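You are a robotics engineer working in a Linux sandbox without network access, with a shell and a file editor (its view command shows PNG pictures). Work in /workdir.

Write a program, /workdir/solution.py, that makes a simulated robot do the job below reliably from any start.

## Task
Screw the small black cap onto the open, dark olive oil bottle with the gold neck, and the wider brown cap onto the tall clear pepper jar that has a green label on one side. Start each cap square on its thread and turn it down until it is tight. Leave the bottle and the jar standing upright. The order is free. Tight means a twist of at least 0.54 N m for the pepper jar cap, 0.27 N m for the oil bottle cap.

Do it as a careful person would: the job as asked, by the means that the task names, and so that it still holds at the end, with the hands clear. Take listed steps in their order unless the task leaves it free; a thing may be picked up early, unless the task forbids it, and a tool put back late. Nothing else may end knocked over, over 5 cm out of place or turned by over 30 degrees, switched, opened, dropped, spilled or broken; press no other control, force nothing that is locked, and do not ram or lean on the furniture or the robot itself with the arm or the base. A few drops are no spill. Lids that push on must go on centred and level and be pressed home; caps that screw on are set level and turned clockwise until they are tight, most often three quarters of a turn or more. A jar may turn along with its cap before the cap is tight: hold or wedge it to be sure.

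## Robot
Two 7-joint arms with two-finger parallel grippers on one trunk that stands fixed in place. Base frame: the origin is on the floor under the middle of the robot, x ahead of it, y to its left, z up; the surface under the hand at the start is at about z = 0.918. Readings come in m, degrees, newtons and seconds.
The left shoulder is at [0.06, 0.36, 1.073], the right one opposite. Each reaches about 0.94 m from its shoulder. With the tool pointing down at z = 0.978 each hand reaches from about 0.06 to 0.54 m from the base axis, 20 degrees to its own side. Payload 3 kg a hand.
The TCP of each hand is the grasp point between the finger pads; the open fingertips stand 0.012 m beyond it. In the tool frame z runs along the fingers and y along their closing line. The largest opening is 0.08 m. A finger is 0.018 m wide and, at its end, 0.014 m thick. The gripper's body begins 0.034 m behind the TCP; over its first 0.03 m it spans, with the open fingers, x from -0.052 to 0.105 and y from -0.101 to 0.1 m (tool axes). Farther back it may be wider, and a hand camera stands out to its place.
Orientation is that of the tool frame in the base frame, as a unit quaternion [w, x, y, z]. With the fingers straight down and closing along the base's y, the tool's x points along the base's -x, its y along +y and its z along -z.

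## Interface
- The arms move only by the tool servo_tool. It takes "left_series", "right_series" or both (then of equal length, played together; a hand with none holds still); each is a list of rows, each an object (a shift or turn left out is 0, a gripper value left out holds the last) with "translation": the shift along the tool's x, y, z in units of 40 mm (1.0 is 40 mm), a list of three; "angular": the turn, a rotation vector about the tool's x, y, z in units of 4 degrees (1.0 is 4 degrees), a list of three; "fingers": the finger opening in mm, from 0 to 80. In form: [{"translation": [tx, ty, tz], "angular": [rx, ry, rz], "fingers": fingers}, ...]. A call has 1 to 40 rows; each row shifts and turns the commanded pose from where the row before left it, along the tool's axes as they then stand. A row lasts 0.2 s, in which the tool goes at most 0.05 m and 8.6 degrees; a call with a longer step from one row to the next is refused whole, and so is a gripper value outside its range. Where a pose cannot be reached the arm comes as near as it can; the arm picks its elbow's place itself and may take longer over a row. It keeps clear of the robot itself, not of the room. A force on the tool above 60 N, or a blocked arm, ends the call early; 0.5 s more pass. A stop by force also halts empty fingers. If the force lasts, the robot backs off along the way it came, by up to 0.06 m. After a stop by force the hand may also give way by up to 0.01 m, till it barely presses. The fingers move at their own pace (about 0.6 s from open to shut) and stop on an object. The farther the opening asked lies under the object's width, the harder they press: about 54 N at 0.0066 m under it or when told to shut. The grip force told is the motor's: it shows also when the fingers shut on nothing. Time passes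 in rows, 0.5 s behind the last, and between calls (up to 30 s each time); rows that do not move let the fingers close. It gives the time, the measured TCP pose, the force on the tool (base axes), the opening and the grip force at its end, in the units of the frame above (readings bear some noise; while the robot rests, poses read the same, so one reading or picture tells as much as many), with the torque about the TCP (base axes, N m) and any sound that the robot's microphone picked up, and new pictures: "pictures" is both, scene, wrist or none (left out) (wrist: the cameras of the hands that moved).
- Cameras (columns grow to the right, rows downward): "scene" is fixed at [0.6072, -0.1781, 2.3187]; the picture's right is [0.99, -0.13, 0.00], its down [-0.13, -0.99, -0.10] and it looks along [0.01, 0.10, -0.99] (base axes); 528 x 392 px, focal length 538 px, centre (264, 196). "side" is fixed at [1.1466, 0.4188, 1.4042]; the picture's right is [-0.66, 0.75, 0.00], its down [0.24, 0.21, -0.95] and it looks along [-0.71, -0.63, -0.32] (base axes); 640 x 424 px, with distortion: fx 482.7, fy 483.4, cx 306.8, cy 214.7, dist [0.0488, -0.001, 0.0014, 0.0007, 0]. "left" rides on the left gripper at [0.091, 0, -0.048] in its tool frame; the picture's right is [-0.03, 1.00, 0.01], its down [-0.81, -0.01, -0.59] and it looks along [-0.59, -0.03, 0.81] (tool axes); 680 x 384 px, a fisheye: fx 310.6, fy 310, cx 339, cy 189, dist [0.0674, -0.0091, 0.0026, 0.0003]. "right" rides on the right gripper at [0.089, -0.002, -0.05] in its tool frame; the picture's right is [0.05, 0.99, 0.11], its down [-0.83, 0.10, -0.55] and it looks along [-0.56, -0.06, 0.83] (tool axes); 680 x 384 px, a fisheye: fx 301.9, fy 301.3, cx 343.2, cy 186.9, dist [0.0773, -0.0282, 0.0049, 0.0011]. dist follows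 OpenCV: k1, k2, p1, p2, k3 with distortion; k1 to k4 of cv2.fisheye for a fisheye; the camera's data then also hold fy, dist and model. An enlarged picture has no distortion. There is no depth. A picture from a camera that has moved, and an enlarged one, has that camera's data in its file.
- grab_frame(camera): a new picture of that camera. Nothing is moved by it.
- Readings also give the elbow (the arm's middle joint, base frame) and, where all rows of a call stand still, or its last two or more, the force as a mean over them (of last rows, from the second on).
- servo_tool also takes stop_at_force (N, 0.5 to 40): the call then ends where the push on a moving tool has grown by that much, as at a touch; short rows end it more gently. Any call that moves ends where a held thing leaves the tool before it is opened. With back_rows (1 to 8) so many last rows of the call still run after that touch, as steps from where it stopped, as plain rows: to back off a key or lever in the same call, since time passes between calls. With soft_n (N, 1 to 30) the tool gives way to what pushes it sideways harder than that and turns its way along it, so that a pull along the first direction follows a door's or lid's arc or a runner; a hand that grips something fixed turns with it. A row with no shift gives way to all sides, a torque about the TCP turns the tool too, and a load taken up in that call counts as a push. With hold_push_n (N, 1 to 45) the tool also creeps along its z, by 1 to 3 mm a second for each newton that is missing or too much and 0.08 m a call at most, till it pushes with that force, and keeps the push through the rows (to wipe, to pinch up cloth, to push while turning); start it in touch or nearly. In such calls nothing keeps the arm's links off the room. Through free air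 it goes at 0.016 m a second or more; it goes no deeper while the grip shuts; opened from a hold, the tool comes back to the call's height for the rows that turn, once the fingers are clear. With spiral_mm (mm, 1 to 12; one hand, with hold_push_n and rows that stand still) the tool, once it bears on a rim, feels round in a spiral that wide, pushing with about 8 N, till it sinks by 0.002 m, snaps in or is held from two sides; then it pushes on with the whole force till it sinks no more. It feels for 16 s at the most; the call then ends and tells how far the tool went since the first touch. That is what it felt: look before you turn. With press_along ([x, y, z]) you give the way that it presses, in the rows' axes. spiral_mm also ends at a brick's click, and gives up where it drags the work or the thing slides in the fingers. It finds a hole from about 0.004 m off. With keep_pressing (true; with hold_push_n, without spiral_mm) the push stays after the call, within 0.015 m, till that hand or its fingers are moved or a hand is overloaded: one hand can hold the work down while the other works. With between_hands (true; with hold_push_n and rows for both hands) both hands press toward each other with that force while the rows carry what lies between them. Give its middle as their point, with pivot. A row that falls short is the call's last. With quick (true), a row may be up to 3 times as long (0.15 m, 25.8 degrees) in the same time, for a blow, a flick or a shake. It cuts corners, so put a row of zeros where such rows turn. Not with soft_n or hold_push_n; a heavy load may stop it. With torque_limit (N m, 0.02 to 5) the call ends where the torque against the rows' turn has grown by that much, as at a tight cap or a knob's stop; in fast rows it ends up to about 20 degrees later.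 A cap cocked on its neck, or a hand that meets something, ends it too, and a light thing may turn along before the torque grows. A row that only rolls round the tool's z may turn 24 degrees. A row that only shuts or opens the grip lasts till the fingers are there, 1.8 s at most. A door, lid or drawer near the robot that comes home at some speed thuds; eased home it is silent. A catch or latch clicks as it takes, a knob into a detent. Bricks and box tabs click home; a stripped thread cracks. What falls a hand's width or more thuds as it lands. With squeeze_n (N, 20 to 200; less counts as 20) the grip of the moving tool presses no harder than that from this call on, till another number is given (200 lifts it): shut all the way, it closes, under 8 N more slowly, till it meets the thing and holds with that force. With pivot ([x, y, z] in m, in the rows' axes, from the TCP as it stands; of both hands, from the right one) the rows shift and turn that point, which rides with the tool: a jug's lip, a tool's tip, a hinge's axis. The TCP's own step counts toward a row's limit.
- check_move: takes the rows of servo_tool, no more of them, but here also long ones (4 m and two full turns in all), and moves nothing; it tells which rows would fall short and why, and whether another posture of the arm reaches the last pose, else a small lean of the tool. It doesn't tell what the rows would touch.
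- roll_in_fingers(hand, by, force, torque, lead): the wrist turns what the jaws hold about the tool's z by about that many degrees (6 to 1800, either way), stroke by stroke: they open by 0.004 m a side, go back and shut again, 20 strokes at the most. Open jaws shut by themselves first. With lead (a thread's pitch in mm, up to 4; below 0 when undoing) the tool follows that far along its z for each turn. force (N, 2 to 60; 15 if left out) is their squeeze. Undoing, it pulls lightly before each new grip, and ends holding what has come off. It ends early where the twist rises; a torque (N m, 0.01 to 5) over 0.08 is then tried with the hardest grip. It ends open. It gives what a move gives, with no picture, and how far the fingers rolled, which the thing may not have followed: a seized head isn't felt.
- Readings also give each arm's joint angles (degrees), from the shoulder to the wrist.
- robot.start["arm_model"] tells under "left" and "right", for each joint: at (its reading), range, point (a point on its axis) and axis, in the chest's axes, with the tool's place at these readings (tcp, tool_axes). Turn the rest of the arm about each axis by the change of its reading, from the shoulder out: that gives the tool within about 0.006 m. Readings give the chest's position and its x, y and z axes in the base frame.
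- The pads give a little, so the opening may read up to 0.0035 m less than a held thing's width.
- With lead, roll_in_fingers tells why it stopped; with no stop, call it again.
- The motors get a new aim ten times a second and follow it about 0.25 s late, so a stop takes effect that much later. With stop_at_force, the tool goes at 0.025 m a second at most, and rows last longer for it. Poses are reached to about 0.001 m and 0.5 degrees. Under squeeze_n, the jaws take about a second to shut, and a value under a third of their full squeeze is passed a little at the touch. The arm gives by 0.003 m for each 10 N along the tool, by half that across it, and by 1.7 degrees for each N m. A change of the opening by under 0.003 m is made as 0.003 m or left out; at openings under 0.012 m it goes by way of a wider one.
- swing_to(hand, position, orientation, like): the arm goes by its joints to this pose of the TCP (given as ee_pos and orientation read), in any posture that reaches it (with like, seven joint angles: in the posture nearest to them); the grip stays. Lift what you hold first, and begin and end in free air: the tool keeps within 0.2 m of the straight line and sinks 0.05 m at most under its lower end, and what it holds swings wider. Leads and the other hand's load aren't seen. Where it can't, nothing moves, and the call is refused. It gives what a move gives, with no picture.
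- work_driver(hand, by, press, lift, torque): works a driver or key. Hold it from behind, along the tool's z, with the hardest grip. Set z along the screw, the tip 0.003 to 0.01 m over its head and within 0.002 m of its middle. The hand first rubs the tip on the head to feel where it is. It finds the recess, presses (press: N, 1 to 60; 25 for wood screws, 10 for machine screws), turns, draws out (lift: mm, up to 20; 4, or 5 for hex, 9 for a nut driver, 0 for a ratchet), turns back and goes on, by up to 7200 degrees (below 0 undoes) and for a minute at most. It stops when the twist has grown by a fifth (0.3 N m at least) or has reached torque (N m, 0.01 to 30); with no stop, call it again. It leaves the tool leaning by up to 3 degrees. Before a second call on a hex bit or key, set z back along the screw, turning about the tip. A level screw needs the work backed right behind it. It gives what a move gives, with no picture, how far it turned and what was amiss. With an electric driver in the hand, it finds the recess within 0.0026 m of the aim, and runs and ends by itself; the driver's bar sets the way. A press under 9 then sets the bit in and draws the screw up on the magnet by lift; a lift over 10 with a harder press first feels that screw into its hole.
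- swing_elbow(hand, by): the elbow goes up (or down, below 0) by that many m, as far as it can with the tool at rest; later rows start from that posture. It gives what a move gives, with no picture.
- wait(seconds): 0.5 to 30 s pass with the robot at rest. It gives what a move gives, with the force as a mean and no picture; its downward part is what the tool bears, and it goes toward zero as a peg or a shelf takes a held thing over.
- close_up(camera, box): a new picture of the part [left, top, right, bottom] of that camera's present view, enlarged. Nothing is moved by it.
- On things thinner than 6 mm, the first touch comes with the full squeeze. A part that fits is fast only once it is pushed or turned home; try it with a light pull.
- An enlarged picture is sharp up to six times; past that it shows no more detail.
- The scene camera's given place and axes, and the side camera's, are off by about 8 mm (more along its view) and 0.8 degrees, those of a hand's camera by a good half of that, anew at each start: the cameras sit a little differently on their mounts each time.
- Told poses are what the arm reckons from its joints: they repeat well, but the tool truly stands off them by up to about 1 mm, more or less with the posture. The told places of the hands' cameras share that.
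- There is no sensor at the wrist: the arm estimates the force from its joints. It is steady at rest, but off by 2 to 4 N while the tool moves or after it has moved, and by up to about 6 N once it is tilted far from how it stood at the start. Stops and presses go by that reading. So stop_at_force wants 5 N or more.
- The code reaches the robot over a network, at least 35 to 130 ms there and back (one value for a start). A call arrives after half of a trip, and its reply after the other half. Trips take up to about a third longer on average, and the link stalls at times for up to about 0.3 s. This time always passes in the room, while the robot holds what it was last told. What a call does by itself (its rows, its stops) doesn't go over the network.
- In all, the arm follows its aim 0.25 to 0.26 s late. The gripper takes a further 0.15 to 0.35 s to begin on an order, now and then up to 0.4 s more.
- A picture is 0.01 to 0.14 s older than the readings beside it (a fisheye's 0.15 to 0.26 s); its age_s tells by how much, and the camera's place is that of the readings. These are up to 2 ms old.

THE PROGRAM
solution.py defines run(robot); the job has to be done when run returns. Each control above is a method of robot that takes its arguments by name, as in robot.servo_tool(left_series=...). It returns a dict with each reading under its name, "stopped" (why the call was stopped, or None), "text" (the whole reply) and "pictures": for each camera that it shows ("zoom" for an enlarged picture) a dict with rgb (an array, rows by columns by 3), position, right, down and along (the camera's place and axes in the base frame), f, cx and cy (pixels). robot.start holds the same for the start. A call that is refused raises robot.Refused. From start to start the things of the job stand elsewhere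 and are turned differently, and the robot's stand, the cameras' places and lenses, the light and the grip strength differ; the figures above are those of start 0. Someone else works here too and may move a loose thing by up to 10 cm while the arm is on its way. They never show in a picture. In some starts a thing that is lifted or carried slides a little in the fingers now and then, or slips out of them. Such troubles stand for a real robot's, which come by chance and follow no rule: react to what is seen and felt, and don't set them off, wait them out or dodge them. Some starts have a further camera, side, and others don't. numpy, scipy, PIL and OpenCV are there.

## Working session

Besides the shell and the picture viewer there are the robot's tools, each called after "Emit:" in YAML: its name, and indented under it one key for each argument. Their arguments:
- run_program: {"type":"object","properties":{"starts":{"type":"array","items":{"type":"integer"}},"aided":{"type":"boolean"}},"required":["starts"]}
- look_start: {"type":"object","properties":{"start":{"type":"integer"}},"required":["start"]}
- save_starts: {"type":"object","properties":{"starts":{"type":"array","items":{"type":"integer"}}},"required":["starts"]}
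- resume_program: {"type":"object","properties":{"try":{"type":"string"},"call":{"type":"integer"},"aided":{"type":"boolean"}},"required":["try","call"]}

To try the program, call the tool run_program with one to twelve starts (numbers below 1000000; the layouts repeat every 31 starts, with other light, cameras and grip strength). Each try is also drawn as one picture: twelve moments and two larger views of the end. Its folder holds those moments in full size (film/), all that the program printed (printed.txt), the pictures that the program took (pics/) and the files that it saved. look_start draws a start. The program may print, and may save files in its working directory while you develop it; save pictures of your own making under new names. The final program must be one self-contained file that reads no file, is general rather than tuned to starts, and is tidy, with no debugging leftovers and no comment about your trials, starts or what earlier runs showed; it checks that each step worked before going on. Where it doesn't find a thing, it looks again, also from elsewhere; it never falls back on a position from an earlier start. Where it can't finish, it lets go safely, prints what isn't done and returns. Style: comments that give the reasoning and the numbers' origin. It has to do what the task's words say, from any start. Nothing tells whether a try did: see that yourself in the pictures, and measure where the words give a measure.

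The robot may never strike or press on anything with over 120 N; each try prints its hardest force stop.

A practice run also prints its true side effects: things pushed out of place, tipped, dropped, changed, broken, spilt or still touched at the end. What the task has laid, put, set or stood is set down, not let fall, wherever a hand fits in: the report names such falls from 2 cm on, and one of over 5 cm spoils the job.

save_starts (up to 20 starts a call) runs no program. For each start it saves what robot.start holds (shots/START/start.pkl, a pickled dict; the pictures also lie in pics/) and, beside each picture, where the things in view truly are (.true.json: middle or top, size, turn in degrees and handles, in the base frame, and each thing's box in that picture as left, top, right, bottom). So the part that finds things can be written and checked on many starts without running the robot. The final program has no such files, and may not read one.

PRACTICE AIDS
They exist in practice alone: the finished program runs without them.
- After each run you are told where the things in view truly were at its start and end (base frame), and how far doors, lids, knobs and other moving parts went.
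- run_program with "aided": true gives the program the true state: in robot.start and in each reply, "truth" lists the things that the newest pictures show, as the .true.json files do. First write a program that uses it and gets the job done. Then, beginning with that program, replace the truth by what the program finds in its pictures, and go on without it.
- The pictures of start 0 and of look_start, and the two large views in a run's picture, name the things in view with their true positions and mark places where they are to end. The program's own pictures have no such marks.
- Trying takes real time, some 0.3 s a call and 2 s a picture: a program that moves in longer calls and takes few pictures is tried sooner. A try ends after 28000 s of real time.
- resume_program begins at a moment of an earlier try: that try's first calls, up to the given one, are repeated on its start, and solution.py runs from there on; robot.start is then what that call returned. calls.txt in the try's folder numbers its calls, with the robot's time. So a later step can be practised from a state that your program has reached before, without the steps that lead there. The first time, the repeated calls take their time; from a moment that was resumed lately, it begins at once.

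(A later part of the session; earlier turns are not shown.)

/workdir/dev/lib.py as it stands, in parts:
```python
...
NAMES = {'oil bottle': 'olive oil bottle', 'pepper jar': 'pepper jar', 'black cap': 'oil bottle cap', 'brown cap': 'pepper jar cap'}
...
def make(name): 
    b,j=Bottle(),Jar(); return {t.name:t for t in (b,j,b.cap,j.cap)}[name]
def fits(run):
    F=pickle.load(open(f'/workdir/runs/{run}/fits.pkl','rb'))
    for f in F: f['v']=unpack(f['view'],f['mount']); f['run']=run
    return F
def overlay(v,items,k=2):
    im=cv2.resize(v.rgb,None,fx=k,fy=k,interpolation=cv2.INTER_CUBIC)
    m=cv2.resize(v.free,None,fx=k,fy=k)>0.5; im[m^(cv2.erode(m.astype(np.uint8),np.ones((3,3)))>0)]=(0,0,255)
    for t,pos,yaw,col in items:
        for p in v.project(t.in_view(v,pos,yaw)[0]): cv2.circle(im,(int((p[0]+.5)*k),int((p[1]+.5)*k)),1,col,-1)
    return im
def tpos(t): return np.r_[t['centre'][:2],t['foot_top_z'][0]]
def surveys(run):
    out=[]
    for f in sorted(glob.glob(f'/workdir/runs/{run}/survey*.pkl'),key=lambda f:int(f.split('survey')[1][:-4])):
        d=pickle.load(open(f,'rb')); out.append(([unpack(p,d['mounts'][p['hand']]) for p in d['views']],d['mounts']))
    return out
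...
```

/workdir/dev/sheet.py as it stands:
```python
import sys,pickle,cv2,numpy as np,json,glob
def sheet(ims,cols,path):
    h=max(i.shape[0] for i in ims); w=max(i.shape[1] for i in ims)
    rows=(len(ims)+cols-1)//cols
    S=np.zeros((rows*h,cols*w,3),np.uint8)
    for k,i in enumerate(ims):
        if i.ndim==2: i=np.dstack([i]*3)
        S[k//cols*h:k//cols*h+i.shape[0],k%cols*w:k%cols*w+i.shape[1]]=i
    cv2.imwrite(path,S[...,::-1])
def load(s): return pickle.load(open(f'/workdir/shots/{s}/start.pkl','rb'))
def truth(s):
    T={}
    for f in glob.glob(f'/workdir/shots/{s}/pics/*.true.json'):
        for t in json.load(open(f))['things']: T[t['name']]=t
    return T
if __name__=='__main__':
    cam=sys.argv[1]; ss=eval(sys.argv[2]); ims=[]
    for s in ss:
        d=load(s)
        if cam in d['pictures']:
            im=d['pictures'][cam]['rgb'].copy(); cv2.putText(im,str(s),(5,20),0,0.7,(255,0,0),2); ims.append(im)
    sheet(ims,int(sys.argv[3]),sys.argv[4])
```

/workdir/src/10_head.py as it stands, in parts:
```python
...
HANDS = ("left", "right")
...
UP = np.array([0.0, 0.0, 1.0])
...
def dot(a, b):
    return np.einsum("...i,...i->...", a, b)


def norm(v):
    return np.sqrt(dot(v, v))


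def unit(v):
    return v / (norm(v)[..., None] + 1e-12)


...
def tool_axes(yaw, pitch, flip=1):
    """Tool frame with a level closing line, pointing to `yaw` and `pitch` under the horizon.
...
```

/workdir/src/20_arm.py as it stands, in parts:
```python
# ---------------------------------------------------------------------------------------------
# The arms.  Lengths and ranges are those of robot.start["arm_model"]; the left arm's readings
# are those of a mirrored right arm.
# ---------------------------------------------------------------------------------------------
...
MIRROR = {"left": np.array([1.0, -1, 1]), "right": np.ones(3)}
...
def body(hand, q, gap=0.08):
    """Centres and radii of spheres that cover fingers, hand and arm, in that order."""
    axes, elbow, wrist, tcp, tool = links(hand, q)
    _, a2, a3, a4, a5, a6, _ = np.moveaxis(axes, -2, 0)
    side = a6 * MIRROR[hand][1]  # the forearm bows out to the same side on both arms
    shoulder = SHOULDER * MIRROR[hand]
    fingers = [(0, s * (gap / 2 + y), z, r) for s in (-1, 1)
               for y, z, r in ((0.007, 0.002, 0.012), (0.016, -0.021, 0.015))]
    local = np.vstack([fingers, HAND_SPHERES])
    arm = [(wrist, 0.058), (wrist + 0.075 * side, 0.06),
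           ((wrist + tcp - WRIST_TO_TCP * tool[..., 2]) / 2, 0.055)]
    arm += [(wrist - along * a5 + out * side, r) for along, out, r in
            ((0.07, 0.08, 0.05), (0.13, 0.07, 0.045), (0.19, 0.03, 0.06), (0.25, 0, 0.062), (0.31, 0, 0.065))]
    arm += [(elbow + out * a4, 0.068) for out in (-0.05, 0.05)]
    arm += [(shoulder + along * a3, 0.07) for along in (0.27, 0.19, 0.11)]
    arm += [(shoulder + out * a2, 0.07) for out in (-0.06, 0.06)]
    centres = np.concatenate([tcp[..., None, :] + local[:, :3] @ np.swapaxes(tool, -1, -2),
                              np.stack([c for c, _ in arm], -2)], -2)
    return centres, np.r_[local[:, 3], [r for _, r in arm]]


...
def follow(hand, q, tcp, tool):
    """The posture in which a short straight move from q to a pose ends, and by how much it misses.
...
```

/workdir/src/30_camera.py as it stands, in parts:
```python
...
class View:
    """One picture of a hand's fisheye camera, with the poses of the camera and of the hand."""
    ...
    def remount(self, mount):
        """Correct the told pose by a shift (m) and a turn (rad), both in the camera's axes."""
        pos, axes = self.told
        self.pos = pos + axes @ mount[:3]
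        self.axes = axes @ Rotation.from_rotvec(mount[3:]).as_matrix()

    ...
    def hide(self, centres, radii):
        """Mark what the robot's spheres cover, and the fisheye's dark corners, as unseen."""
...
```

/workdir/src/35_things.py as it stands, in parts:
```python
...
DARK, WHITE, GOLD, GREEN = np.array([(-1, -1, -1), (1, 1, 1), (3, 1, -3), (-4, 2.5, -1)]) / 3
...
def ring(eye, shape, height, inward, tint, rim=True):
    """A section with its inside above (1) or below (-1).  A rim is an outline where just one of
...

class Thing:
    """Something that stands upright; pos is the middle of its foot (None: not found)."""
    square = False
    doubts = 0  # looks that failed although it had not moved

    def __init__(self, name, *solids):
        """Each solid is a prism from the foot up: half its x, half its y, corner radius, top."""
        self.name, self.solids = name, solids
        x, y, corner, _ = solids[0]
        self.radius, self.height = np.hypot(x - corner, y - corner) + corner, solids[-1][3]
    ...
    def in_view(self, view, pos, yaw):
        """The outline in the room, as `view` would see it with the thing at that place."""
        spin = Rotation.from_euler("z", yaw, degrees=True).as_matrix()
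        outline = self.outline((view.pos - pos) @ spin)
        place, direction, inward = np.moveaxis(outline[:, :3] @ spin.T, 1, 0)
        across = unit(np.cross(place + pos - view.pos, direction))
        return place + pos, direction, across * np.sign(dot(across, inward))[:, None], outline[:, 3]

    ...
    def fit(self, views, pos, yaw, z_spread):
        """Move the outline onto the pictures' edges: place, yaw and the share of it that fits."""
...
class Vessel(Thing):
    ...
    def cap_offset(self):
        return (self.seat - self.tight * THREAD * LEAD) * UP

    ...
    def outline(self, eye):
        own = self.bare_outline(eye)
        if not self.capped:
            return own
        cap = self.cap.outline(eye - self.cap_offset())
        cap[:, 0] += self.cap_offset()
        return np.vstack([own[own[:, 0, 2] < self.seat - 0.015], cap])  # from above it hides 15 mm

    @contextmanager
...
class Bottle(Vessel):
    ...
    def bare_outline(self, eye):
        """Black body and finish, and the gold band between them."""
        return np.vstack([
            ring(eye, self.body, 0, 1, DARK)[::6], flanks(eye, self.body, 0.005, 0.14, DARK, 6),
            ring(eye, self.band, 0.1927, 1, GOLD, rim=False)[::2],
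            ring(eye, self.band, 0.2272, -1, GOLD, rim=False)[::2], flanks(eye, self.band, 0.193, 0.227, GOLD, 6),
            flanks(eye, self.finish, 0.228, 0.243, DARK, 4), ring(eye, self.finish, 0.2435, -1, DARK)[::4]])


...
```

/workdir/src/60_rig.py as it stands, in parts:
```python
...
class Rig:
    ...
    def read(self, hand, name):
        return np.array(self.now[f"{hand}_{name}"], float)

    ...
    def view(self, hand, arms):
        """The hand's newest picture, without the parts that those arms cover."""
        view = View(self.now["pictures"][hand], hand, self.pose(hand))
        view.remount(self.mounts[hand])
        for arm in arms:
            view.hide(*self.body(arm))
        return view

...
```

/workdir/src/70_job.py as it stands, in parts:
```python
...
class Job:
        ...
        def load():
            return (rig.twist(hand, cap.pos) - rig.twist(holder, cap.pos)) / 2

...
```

View /workdir/out/a.png

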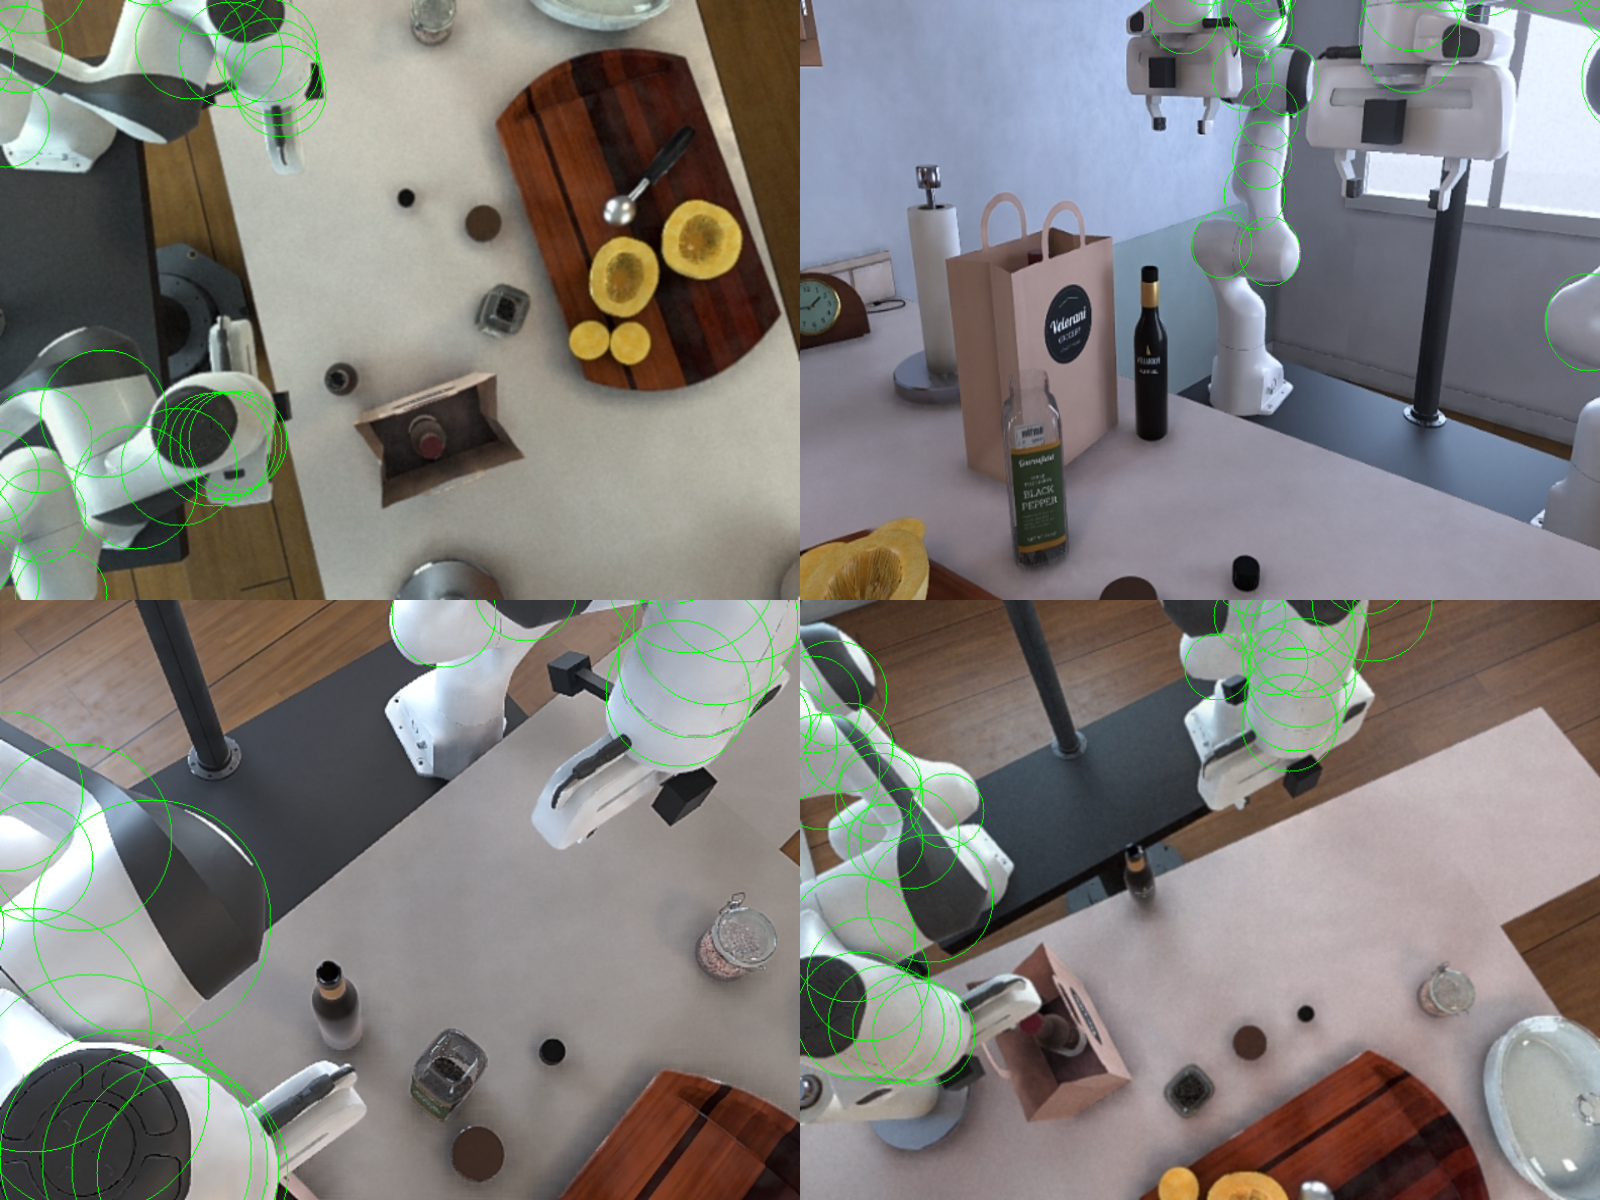

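```bash
cd /workdir && export OMP_NUM_THREADS=1 OPENBLAS_NUM_THREADS=1 && python - <<'E'
import re
p='src/20_arm.py'; s=open(p).read()
s=s.replace("""    _, a2, a3, a4, a5, a6, _ = np.moveaxis(axes, -2, 0)
    side = a6 * MIRROR[hand][1]  # the forearm bows out to the same side on both arms
""","""    _, a2, a3, a4, a5, side, _ = np.moveaxis(axes, -2, 0)  # the forearm bows out along the sixth axis
""")
s=s.replace("""the left arm's readings
# are those of a mirrored right arm.""","""the left arm is the mirror
# image of the right one.""")
open(p,'w').write(s)
E
cat > dev/t21.py <<'E'
exec(open('/workdir/dev/lib.py').read())
ims=[]
def draw(im,cam,k,h,q,gap=.08):
    c,r=body(h,q,gap)
    for p,rr in list(zip(c,r)):
        v=p-cam['position']; x,y,z=v@cam['right'],v@cam['down'],v@cam['along']
        cv2.circle(im,(int((cam['cx']+cam['f']*x/z)*k),int((cam['cy']+cam['f']*y/z)*k)),int(cam['f']*rr/z*k),(0,255,0),1)
for s,name in ((0,'scene'),(9,'scene'),(2,'scene')):
    d=pickle.load(open(f'shots/{s}/start.pkl','rb')); cam=d['pictures'][name]; k=1.5
    im=cv2.resize(np.array(cam['rgb'],np.uint8),None,fx=k,fy=k)
    for h in HANDS: draw(im,cam,k,h,np.array(d[h+'_joint angles']))
    ims.append(cv2.resize(im,(800,600)))
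cam=json.load(open('runs/023_start9/pics/000_scene.json'))
im=cv2.resize(cv2.imread('runs/023_start9/film/11_365s.png')[:,50:589,::-1],(792,588))
q,_=follow('left',np.array([8.5881,23.7319,26.5811,97.9054,-11.864,61.1573,23.9844]),np.array([.614,.016,1.01]),tool_axes(-15,90,1))
draw(im,cam,1.5,'left',q,.054); ims.append(cv2.resize(im,(800,600)))
sheet(ims,2,'out/a.png')
E
python dev/t21.py
```

```text
(no output)
```

View /workdir/out/a.png

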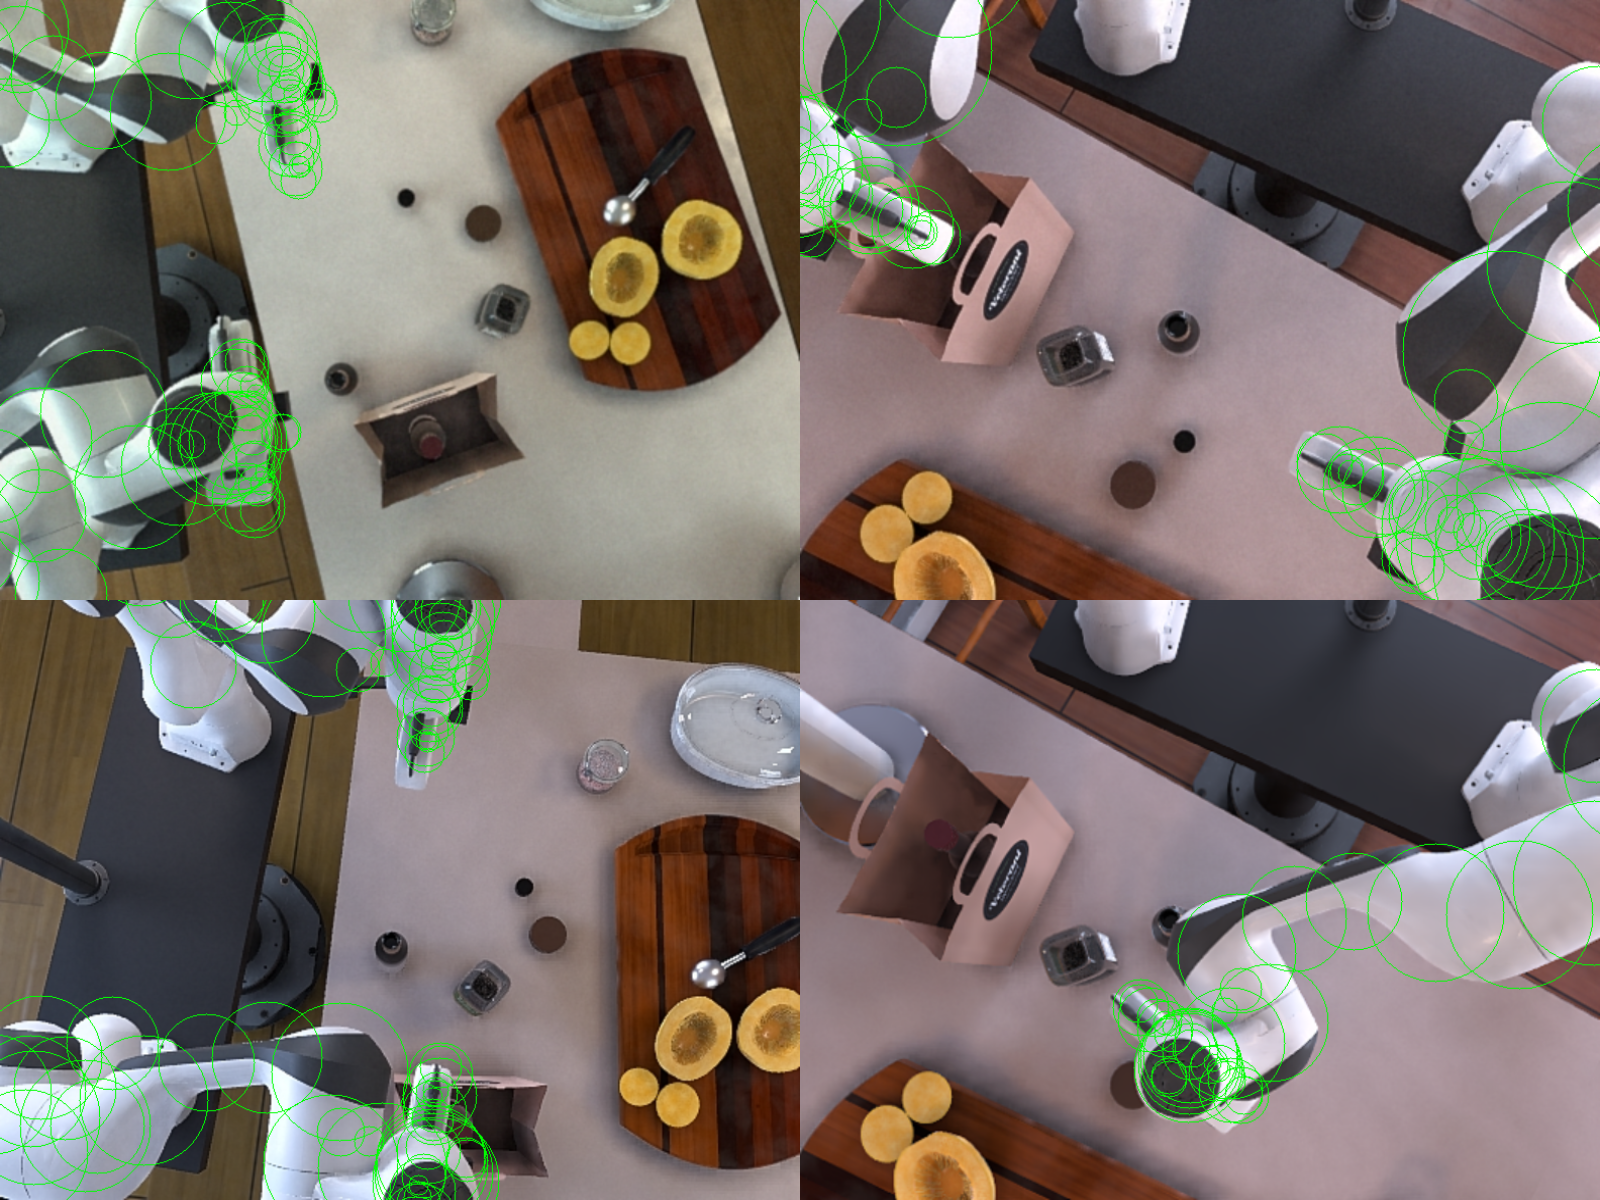

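```bash
cd /workdir && export OMP_NUM_THREADS=1 OPENBLAS_NUM_THREADS=1 && ls runs/023_start9/pics | tr '\n' ' ' | cut -c1-1500; cat > dev/t21.py <<'E'
exec(open('/workdir/dev/lib.py').read())
V,M=surveys('023_start9')[0]; b=Bottle(); ims=[]
for n in ('021','024'):
    p=json.load(open(f'runs/023_start9/pics/{n}_left.json')); p['rgb']=cv2.imread(f'runs/023_start9/pics/{n}_left.png')[...,::-1]
    v=View(p,'left',None); v.remount(M['left']); pos=np.array([.4937,-.0477,.914]); print(b.fit([v],pos,0,1e-5)); ims.append(overlay(v,[(b,pos,0,(255,0,0))]))
sheet(ims,1,'out/a.png')
E
python dev/t21.py
```

```text
000_left.json 000_left.png 000_right.json 000_right.png 000_scene.json 000_scene.png 000_side.json 000_side.png 005_left.json 005_left.png 005_right.json 005_right.png 007_left.json 007_left.png 007_right.json 007_right.png 008_left.json 008_left.png 008_right.json 008_right.png 010_left.json 010_left.png 010_right.json 010_right.png 011_left.json 011_left.png 011_right.json 011_right.png 013_left.json 013_left.png 013_right.json 013_right.png 014_left.json 014_left.png 014_right.json 014_right.png 016_left.json 016_left.png 016_right.json 016_right.png 017_left.json 017_left.png 017_right.json 017_right.png 019_left.json 019_left.png 019_right.json 019_right.png 028_left.json 028_left.png 031_left.json 031_left.png 042_right.json 042_right.png 046_right.json 046_right.png 049_right.json 049_right.png 052_right.json 052_right.png 055_right.json 055_right.png 061_right.json 061_right.png 064_right.json 064_right.png 066_right.json 066_right.png 072_right.json 072_right.png 074_right.json 074_right.png 077_right.json 077_right.png 083_right.json 083_right.png 085_right.json 085_right.png 088_right.json 088_right.png 094_right.json 094_right.png 096_right.json 096_right.png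 098_right.json 098_right.png 104_right.json 104_right.png 106_right.json 106_right.png 109_right.json 109_right.png 135_left.json 135_left.png 138_left.json 138_left.png 142_left.json 142_left.png 144_left.json 144_left.png 146_left.json 146_left.png 153_left.json 153_left.png 155_left.json 155_left.png 157_lTraceback (most recent call last):
  File "/workdir/dev/t21.py", line 4, in <module>
    p=json.load(open(f'runs/023_start9/pics/{n}_left.json')); p['rgb']=cv2.imread(f'runs/023_start9/pics/{n}_left.png')[...,::-1]
                ~~~~^^^^^^^^^^^^^^^^^^^^^^^^^^^^^^^^^^^^^^^
FileNotFoundError: [Errno 2] No such file or directory: 'runs/023_start9/pics/021_left.json'
```

View /workdir/out/a.png

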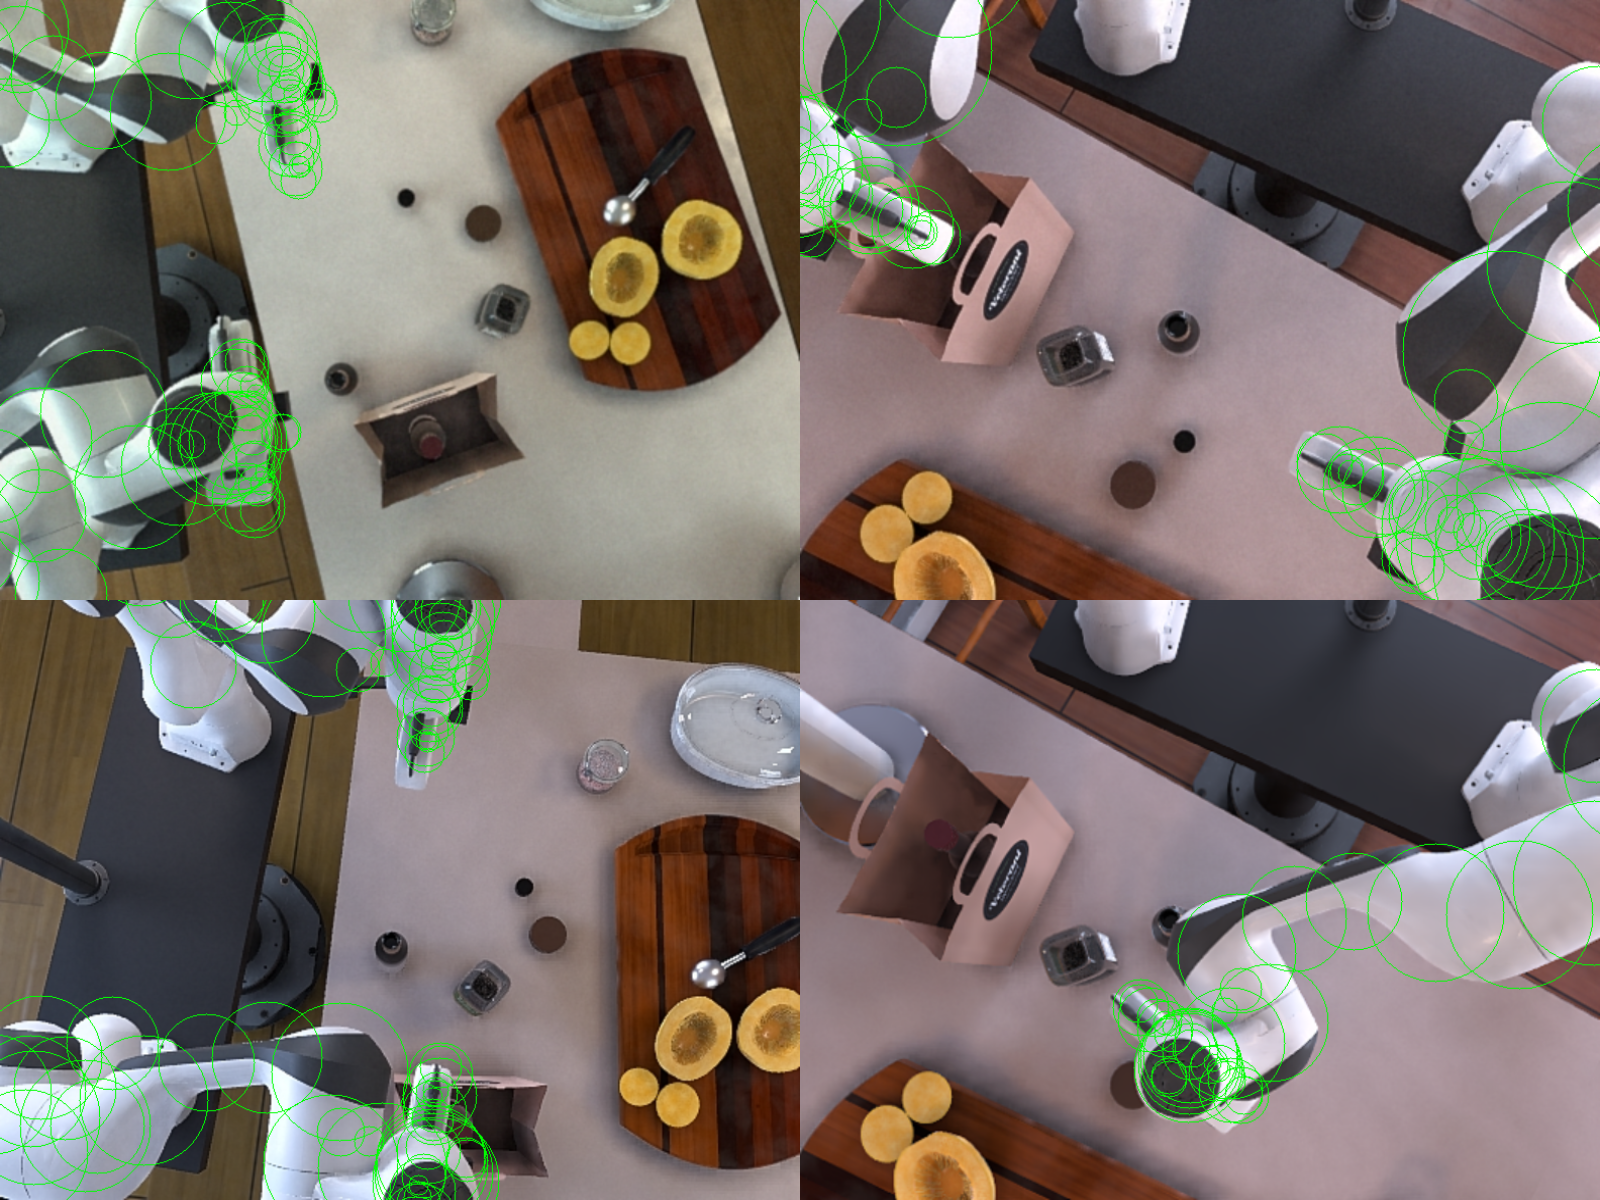

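```bash
cd /workdir && export OMP_NUM_THREADS=1 OPENBLAS_NUM_THREADS=1 && sed -i "s/('021','024')/('028','031')/; s/(255,0,0))\]))/(255,0,0))])[:,300:1060])/; s/sheet(ims,1/sheet(ims,2/" dev/t21.py && python dev/t21.py
```

```text
(array([ 0.4927, -0.047 ,  0.914 ]), np.float64(0.0), np.float64(0.5492957746478874))
(array([ 0.4937, -0.0492,  0.914 ]), np.float64(0.0), np.float64(0.16363636363636364))
```

View /workdir/out/a.png

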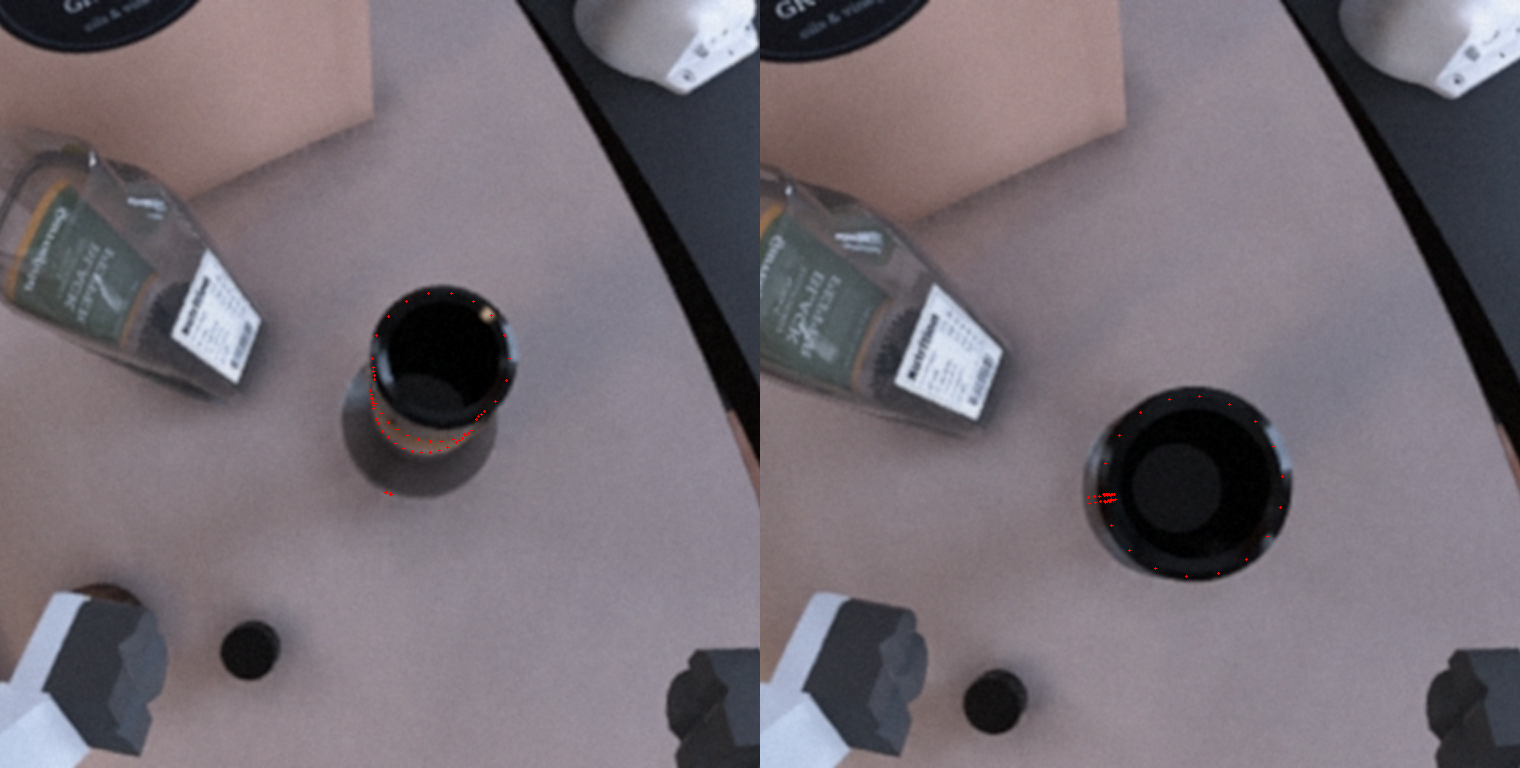

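```bash
cd /workdir && export OMP_NUM_THREADS=1 OPENBLAS_NUM_THREADS=1 && python - <<'E'
p='src/35_things.py'; s=open(p).read()
s=s.replace('''class Thing:
    """Something that stands''','''def past(outline, eye, radius, *heights):
    """The pieces that level discs of that radius, on the axis at those heights, do not hide."""
    for height in heights:
        place = outline[:, 0]
        share = (height - place[:, 2]) / (eye[2] - place[:, 2])
        through = place + share[:, None] * (eye - place)
        outline = outline[(abs(share - 0.5) >= 0.5) | (norm(through[:, :2]) > radius)]
    return outline


class Thing:
    """Something that stands''')
s=s.replace('''        outline = self.outline((view.pos - pos) @ spin)
        place,''','''        eye = (view.pos - pos) @ spin
        outline = self.outline(eye)
        outline = outline[abs(dot(unit(eye - outline[:, 0]), outline[:, 1])) < 0.98]  # else seen end on
        place,''')
s=s.replace('''        return np.vstack([own[own[:, 0, 2] < self.seat - 0.015], cap])  # from above it hides 15 mm
''','''        own, edge = own[own[:, 0, 2] < self.seat - 0.005], self.cap_offset()[2]
        return np.vstack([past(own, eye, self.cap.radius + 0.001, edge, edge + self.cap.height), cap])
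''')
s=s.replace('''        """Black body and finish, and the gold band between them."""
        return''','''        """Black body and finish, and the gold band between them; from right above, just the lip."""
        if unit(eye - self.height * UP)[2] > 0.96:
            return ring(eye, self.band, 0.241, -1, DARK)[::2]
        return''')
open(p,'w').write(s)
E
python dev/t21.py; cat dev/t20.py; python dev/t20.py 'oil bottle' | tail -30;  python dev/t20.py 'pepper jar' | tail -30
```

```text
(array([ 0.4927, -0.0483,  0.914 ]), np.float64(0.0), np.float64(0.6785714285714286))
(array([ 0.4933, -0.0479,  0.914 ]), np.float64(0.0), np.float64(0.7804878048780488))
exec(open('/workdir/dev/lib.py').read())
rng=np.random.default_rng(0)
for s,V,N,T in orbits():
    for n in sys.argv[1:]:
        t=make(n); tt=T[NAMES[n]]; p0,y0=tpos(tt),tt['yaw']
        print(s,n,*['%s %.1f %.2f |'%(((p-p0)*1000).round(1),wrap(y-y0)*(n=='pepper jar'),sh) for p,y,sh in (t.fit(W,p0,y0,0.01) for W in (V,N))])
        out=[]
        for v in N:
            c=p0+t.height*.7*UP
            if norm(v.pos-c)>0.27 or unit(c-v.pos)@v.axes[:,2]<.85: continue
            p,y,sh=t.fit([v],p0+rng.normal(0,.002,3)*(1,1,0),y0+rng.normal(0,2),1e-5)
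            ch=[t.fit([v],p0+heading(a)*rng.uniform(.02,.06),y0,1e-5) for a in range(0,360,45)]
            out.append('%2.0f° %.1f %2.0f %.2f/%.2f'%(np.degrees(np.arcsin(unit(v.pos-c)[2])),norm(p-p0)*1000,abs(wrap(y-y0))*(n=='pepper jar'),sh,max([x[2] for x in ch if norm(x[0]-p0)>.006])))
        print('   ',' | '.join(sorted(out)))
2 oil bottle [ 0.  -0.8 -0.5] 0.0 0.73 | [-0.2  0.  -0.4] 0.0 0.82 |
     0° 0.5  0 0.83/0.29 | -17° 0.4  0 0.84/0.29 | 20° 1.2  0 0.93/0.38 | 20° 2.4  0 0.87/0.32 | 21° 1.4  0 0.79/0.34 | 42° 1.4  0 0.89/0.24 | 61° 1.0  0 0.66/0.24 | 78° 0.5  0 0.58/0.19
0 oil bottle [-0.5  0.8  0.3] 0.0 0.79 | [-0.8  0.4  0.1] 0.0 0.87 |
     0° 1.0  0 0.80/0.29 |  0° 1.1  0 0.91/0.38 |  2° 1.6  0 0.93/0.33 | -14° 0.9  0 0.82/0.31 | -17° 1.1  0 0.87/0.28 | 46° 1.7  0 0.82/0.17 | 60° 1.0  0 0.81/0.35 | 75° 0.1  0 0.71/0.36
9 oil bottle [-0.7  0.4  0.3] 0.0 0.71 | [-0.1  0.5 -0. ] 0.0 0.79 |
     2° 0.6  0 0.91/0.33 | 21° 2.0  0 0.93/0.41 | 22° 1.1  0 0.75/0.39 | 43° 0.1  0 0.79/0.30 | 46° 0.4  0 0.67/0.22 | 62° 0.9  0 0.74/0.25 | 75° 0.7  0 0.70/0.38 | 75° 0.9  0 0.69/0.34
2 pepper jar [ 1.  -0.6 -1.3] -0.4 0.67 | [ 0.1 -0.1 -0.6] -0.4 0.76 |
    -23° 2.4  8 0.57/0.67 | -5° 0.2  0 0.78/0.42 | -6° 1.0  0 0.69/0.48 | 15° 1.7  0 0.82/0.49 | 55° 0.7  1 0.82/0.40 | 58° 0.6  1 0.85/0.25 | 59° 0.3  1 0.67/0.33 | 59° 0.7  1 0.67/0.19 | 59° 0.7  1 0.69/0.37 | 59° 1.0  0 0.80/0.29 | 59° 1.0  1 0.77/0.22 | 72° 0.6  0 0.72/0.31 | 72° 1.4  1 0.65/0.27 | 73° 0.3  0 0.71/0.29
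0 pepper jar [0.3 1.1 0.3] -0.3 0.54 | [-0.   0.9  0.2] 0.1 0.63 |
    -20° 4.4  3 0.53/0.47 | -22° 1.2  1 0.81/0.47 | -22° 4.1  2 0.57/0.50 | -3° 2.1  0 0.72/0.41 | 16° 4.0  1 0.63/0.44 | 17° 3.2  2 0.53/0.35 | 37° 1.0  0 0.89/0.20 | 38° 1.7  1 0.78/0.38 | 53° 0.7  1 0.68/0.33 | 56° 0.9  0 0.88/0.28 | 57° 1.6  2 0.65/0.31 | 76° 1.3  1 0.74/0.31 | 86° 0.9  1 0.84/0.34 | 87° 1.4  1 0.77/0.27
9 pepper jar [-0.9 -0.3 -0.5] 0.5 0.64 | [-0.7 -0.7 -0.3] -0.1 0.78 |
    -5° 4.7  1 0.62/0.61 | 53° 0.8  1 0.76/0.30 | 57° 0.6  1 0.75/0.24 | 57° 0.7  1 0.75/0.21 | 57° 0.9  1 0.70/0.24 | 57° 0.9  1 0.73/0.42 | 61° 0.3  1 0.72/0.38 | 61° 0.7  0 0.79/0.29 | 61° 0.8  0 0.77/0.36 | 62° 0.4  1 0.70/0.32 | 62° 0.5  1 0.74/0.27 | 71° 0.5  0 0.83/0.22 | 75° 0.4  0 0.71/0.28 | 75° 0.6  0 0.69/0.26
```

```bash
cd /workdir && export OMP_NUM_THREADS=1 OPENBLAS_NUM_THREADS=1 && cat > dev/t22.py <<'E'
exec(open('/workdir/dev/lib.py').read())
for run in sys.argv[1:]:
  for f in fits(run):
    if 'cap' in f['name'] and f['pose'][0][2]>1.05 and abs(f['gap']-2*make(f['name']).radius)<.006:
        c=make(f['name']); v=f['v']; e=f['pos']; T=f['truth'].get(NAMES[f['name']])
        r=c.fit([v],e,0,.0003); out=['%.2f %s'%(r[2],((r[0]-e)*1000).round(1))]
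        for d in np.arange(0,.025,.004):
            r=c.fit([v],e-d*UP,0,.003); out.append('%.2f %.0f'%(r[2],(r[0]-e)[2]*1000))
        print(run,f['n'],f['name'],((tpos(T)-e)*1000).round(1) if T else '',' | '.join(out))
E
python dev/t22.py 022_start2 021_start2 021_start0 019_start2 2>&1 | cut -c1-200
```

```text
022_start2 30 black cap [-0.7 -0.   1.7] 0.83 [ 1.  -0.6  0.5] | 0.82 1 | 0.82 1 | 0.34 -15 | 0.26 -13 | 0.28 -13 | 0.38 -16 | 0.26 -21
022_start2 33 black cap [-2.   0.8  0.6] 0.60 [-1.1  0.6  0.1] | 0.59 0 | 0.59 0 | 0.39 -17 | 0.49 -18 | 0.49 -19 | 0.47 -19 | 0.28 -27
022_start2 105 brown cap [ -0.6   0.8 -18. ] 0.48 [ 0.7 -5.7 -0. ] | 0.57 5 | 0.30 -9 | 0.45 -15 | 0.75 -18 | 0.75 -18 | 0.75 -18 | 0.75 -18
022_start2 108 brown cap [ -0.5   5.6 -22.8] 0.52 [0.2 4.7 0. ] | 0.62 2 | 0.55 2 | 0.55 -2 | 0.59 -15 | 0.59 -15 | 0.59 -15 | 0.59 -15
019_start2 28 black cap [-2.   1.1  0. ] 0.85 [0.7 0.8 0.2] | 0.85 0 | 0.85 0 | 0.37 -15 | 0.35 -10 | 0.26 -13 | 0.38 -16 | 0.25 -22
019_start2 31 black cap [-2.1  0.7  0. ] 0.61 [ 0.1  0.1 -0.2] | 0.62 -0 | 0.61 -0 | 0.43 -16 | 0.54 -20 | 0.42 -19 | 0.46 -21 | 0.29 -24
019_start2 93 brown cap [ 0.8 -1.9 -1.6] 0.61 [ 1.1 -1.3  0.1] | 0.67 1 | 0.67 1 | 0.00 -1 | 0.00 -13 | 0.00 -16 | 0.15 -25 | 0.17 -24
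019_start2 96 brown cap [-0.2 -0.3 -2. ] 0.75 [-0.4  0.7  0.3] | 0.79 1 | 0.78 1 | 0.79 1 | 0.21 -10 | 0.17 -14 | 0.21 -22 | 0.20 -24
```

```bash
cd /workdir && export OMP_NUM_THREADS=1 OPENBLAS_NUM_THREADS=1 && cat > dev/t21.py <<'E'
exec(open('/workdir/dev/lib.py').read())
ims=[]
for run in ('022_start2','019_start2'):
  for f in fits(run):
    if 'cap' in f['name'] and f['pose'][0][2]>1.05 and abs(f['gap']-2*make(f['name']).radius)<.006 and f['n'] not in (28,31):
        c=make(f['name']); T=f['truth'].get(NAMES[f['name']]); r=c.fit([f['v']],tpos(T),0,.003)
        ims.append(overlay(f['v'],[(c,r[0],0,(255,0,0))])[168:768,400:940])
sheet(ims,3,'out/a.png')
E
python dev/t21.py
```

```text
(no output)
```

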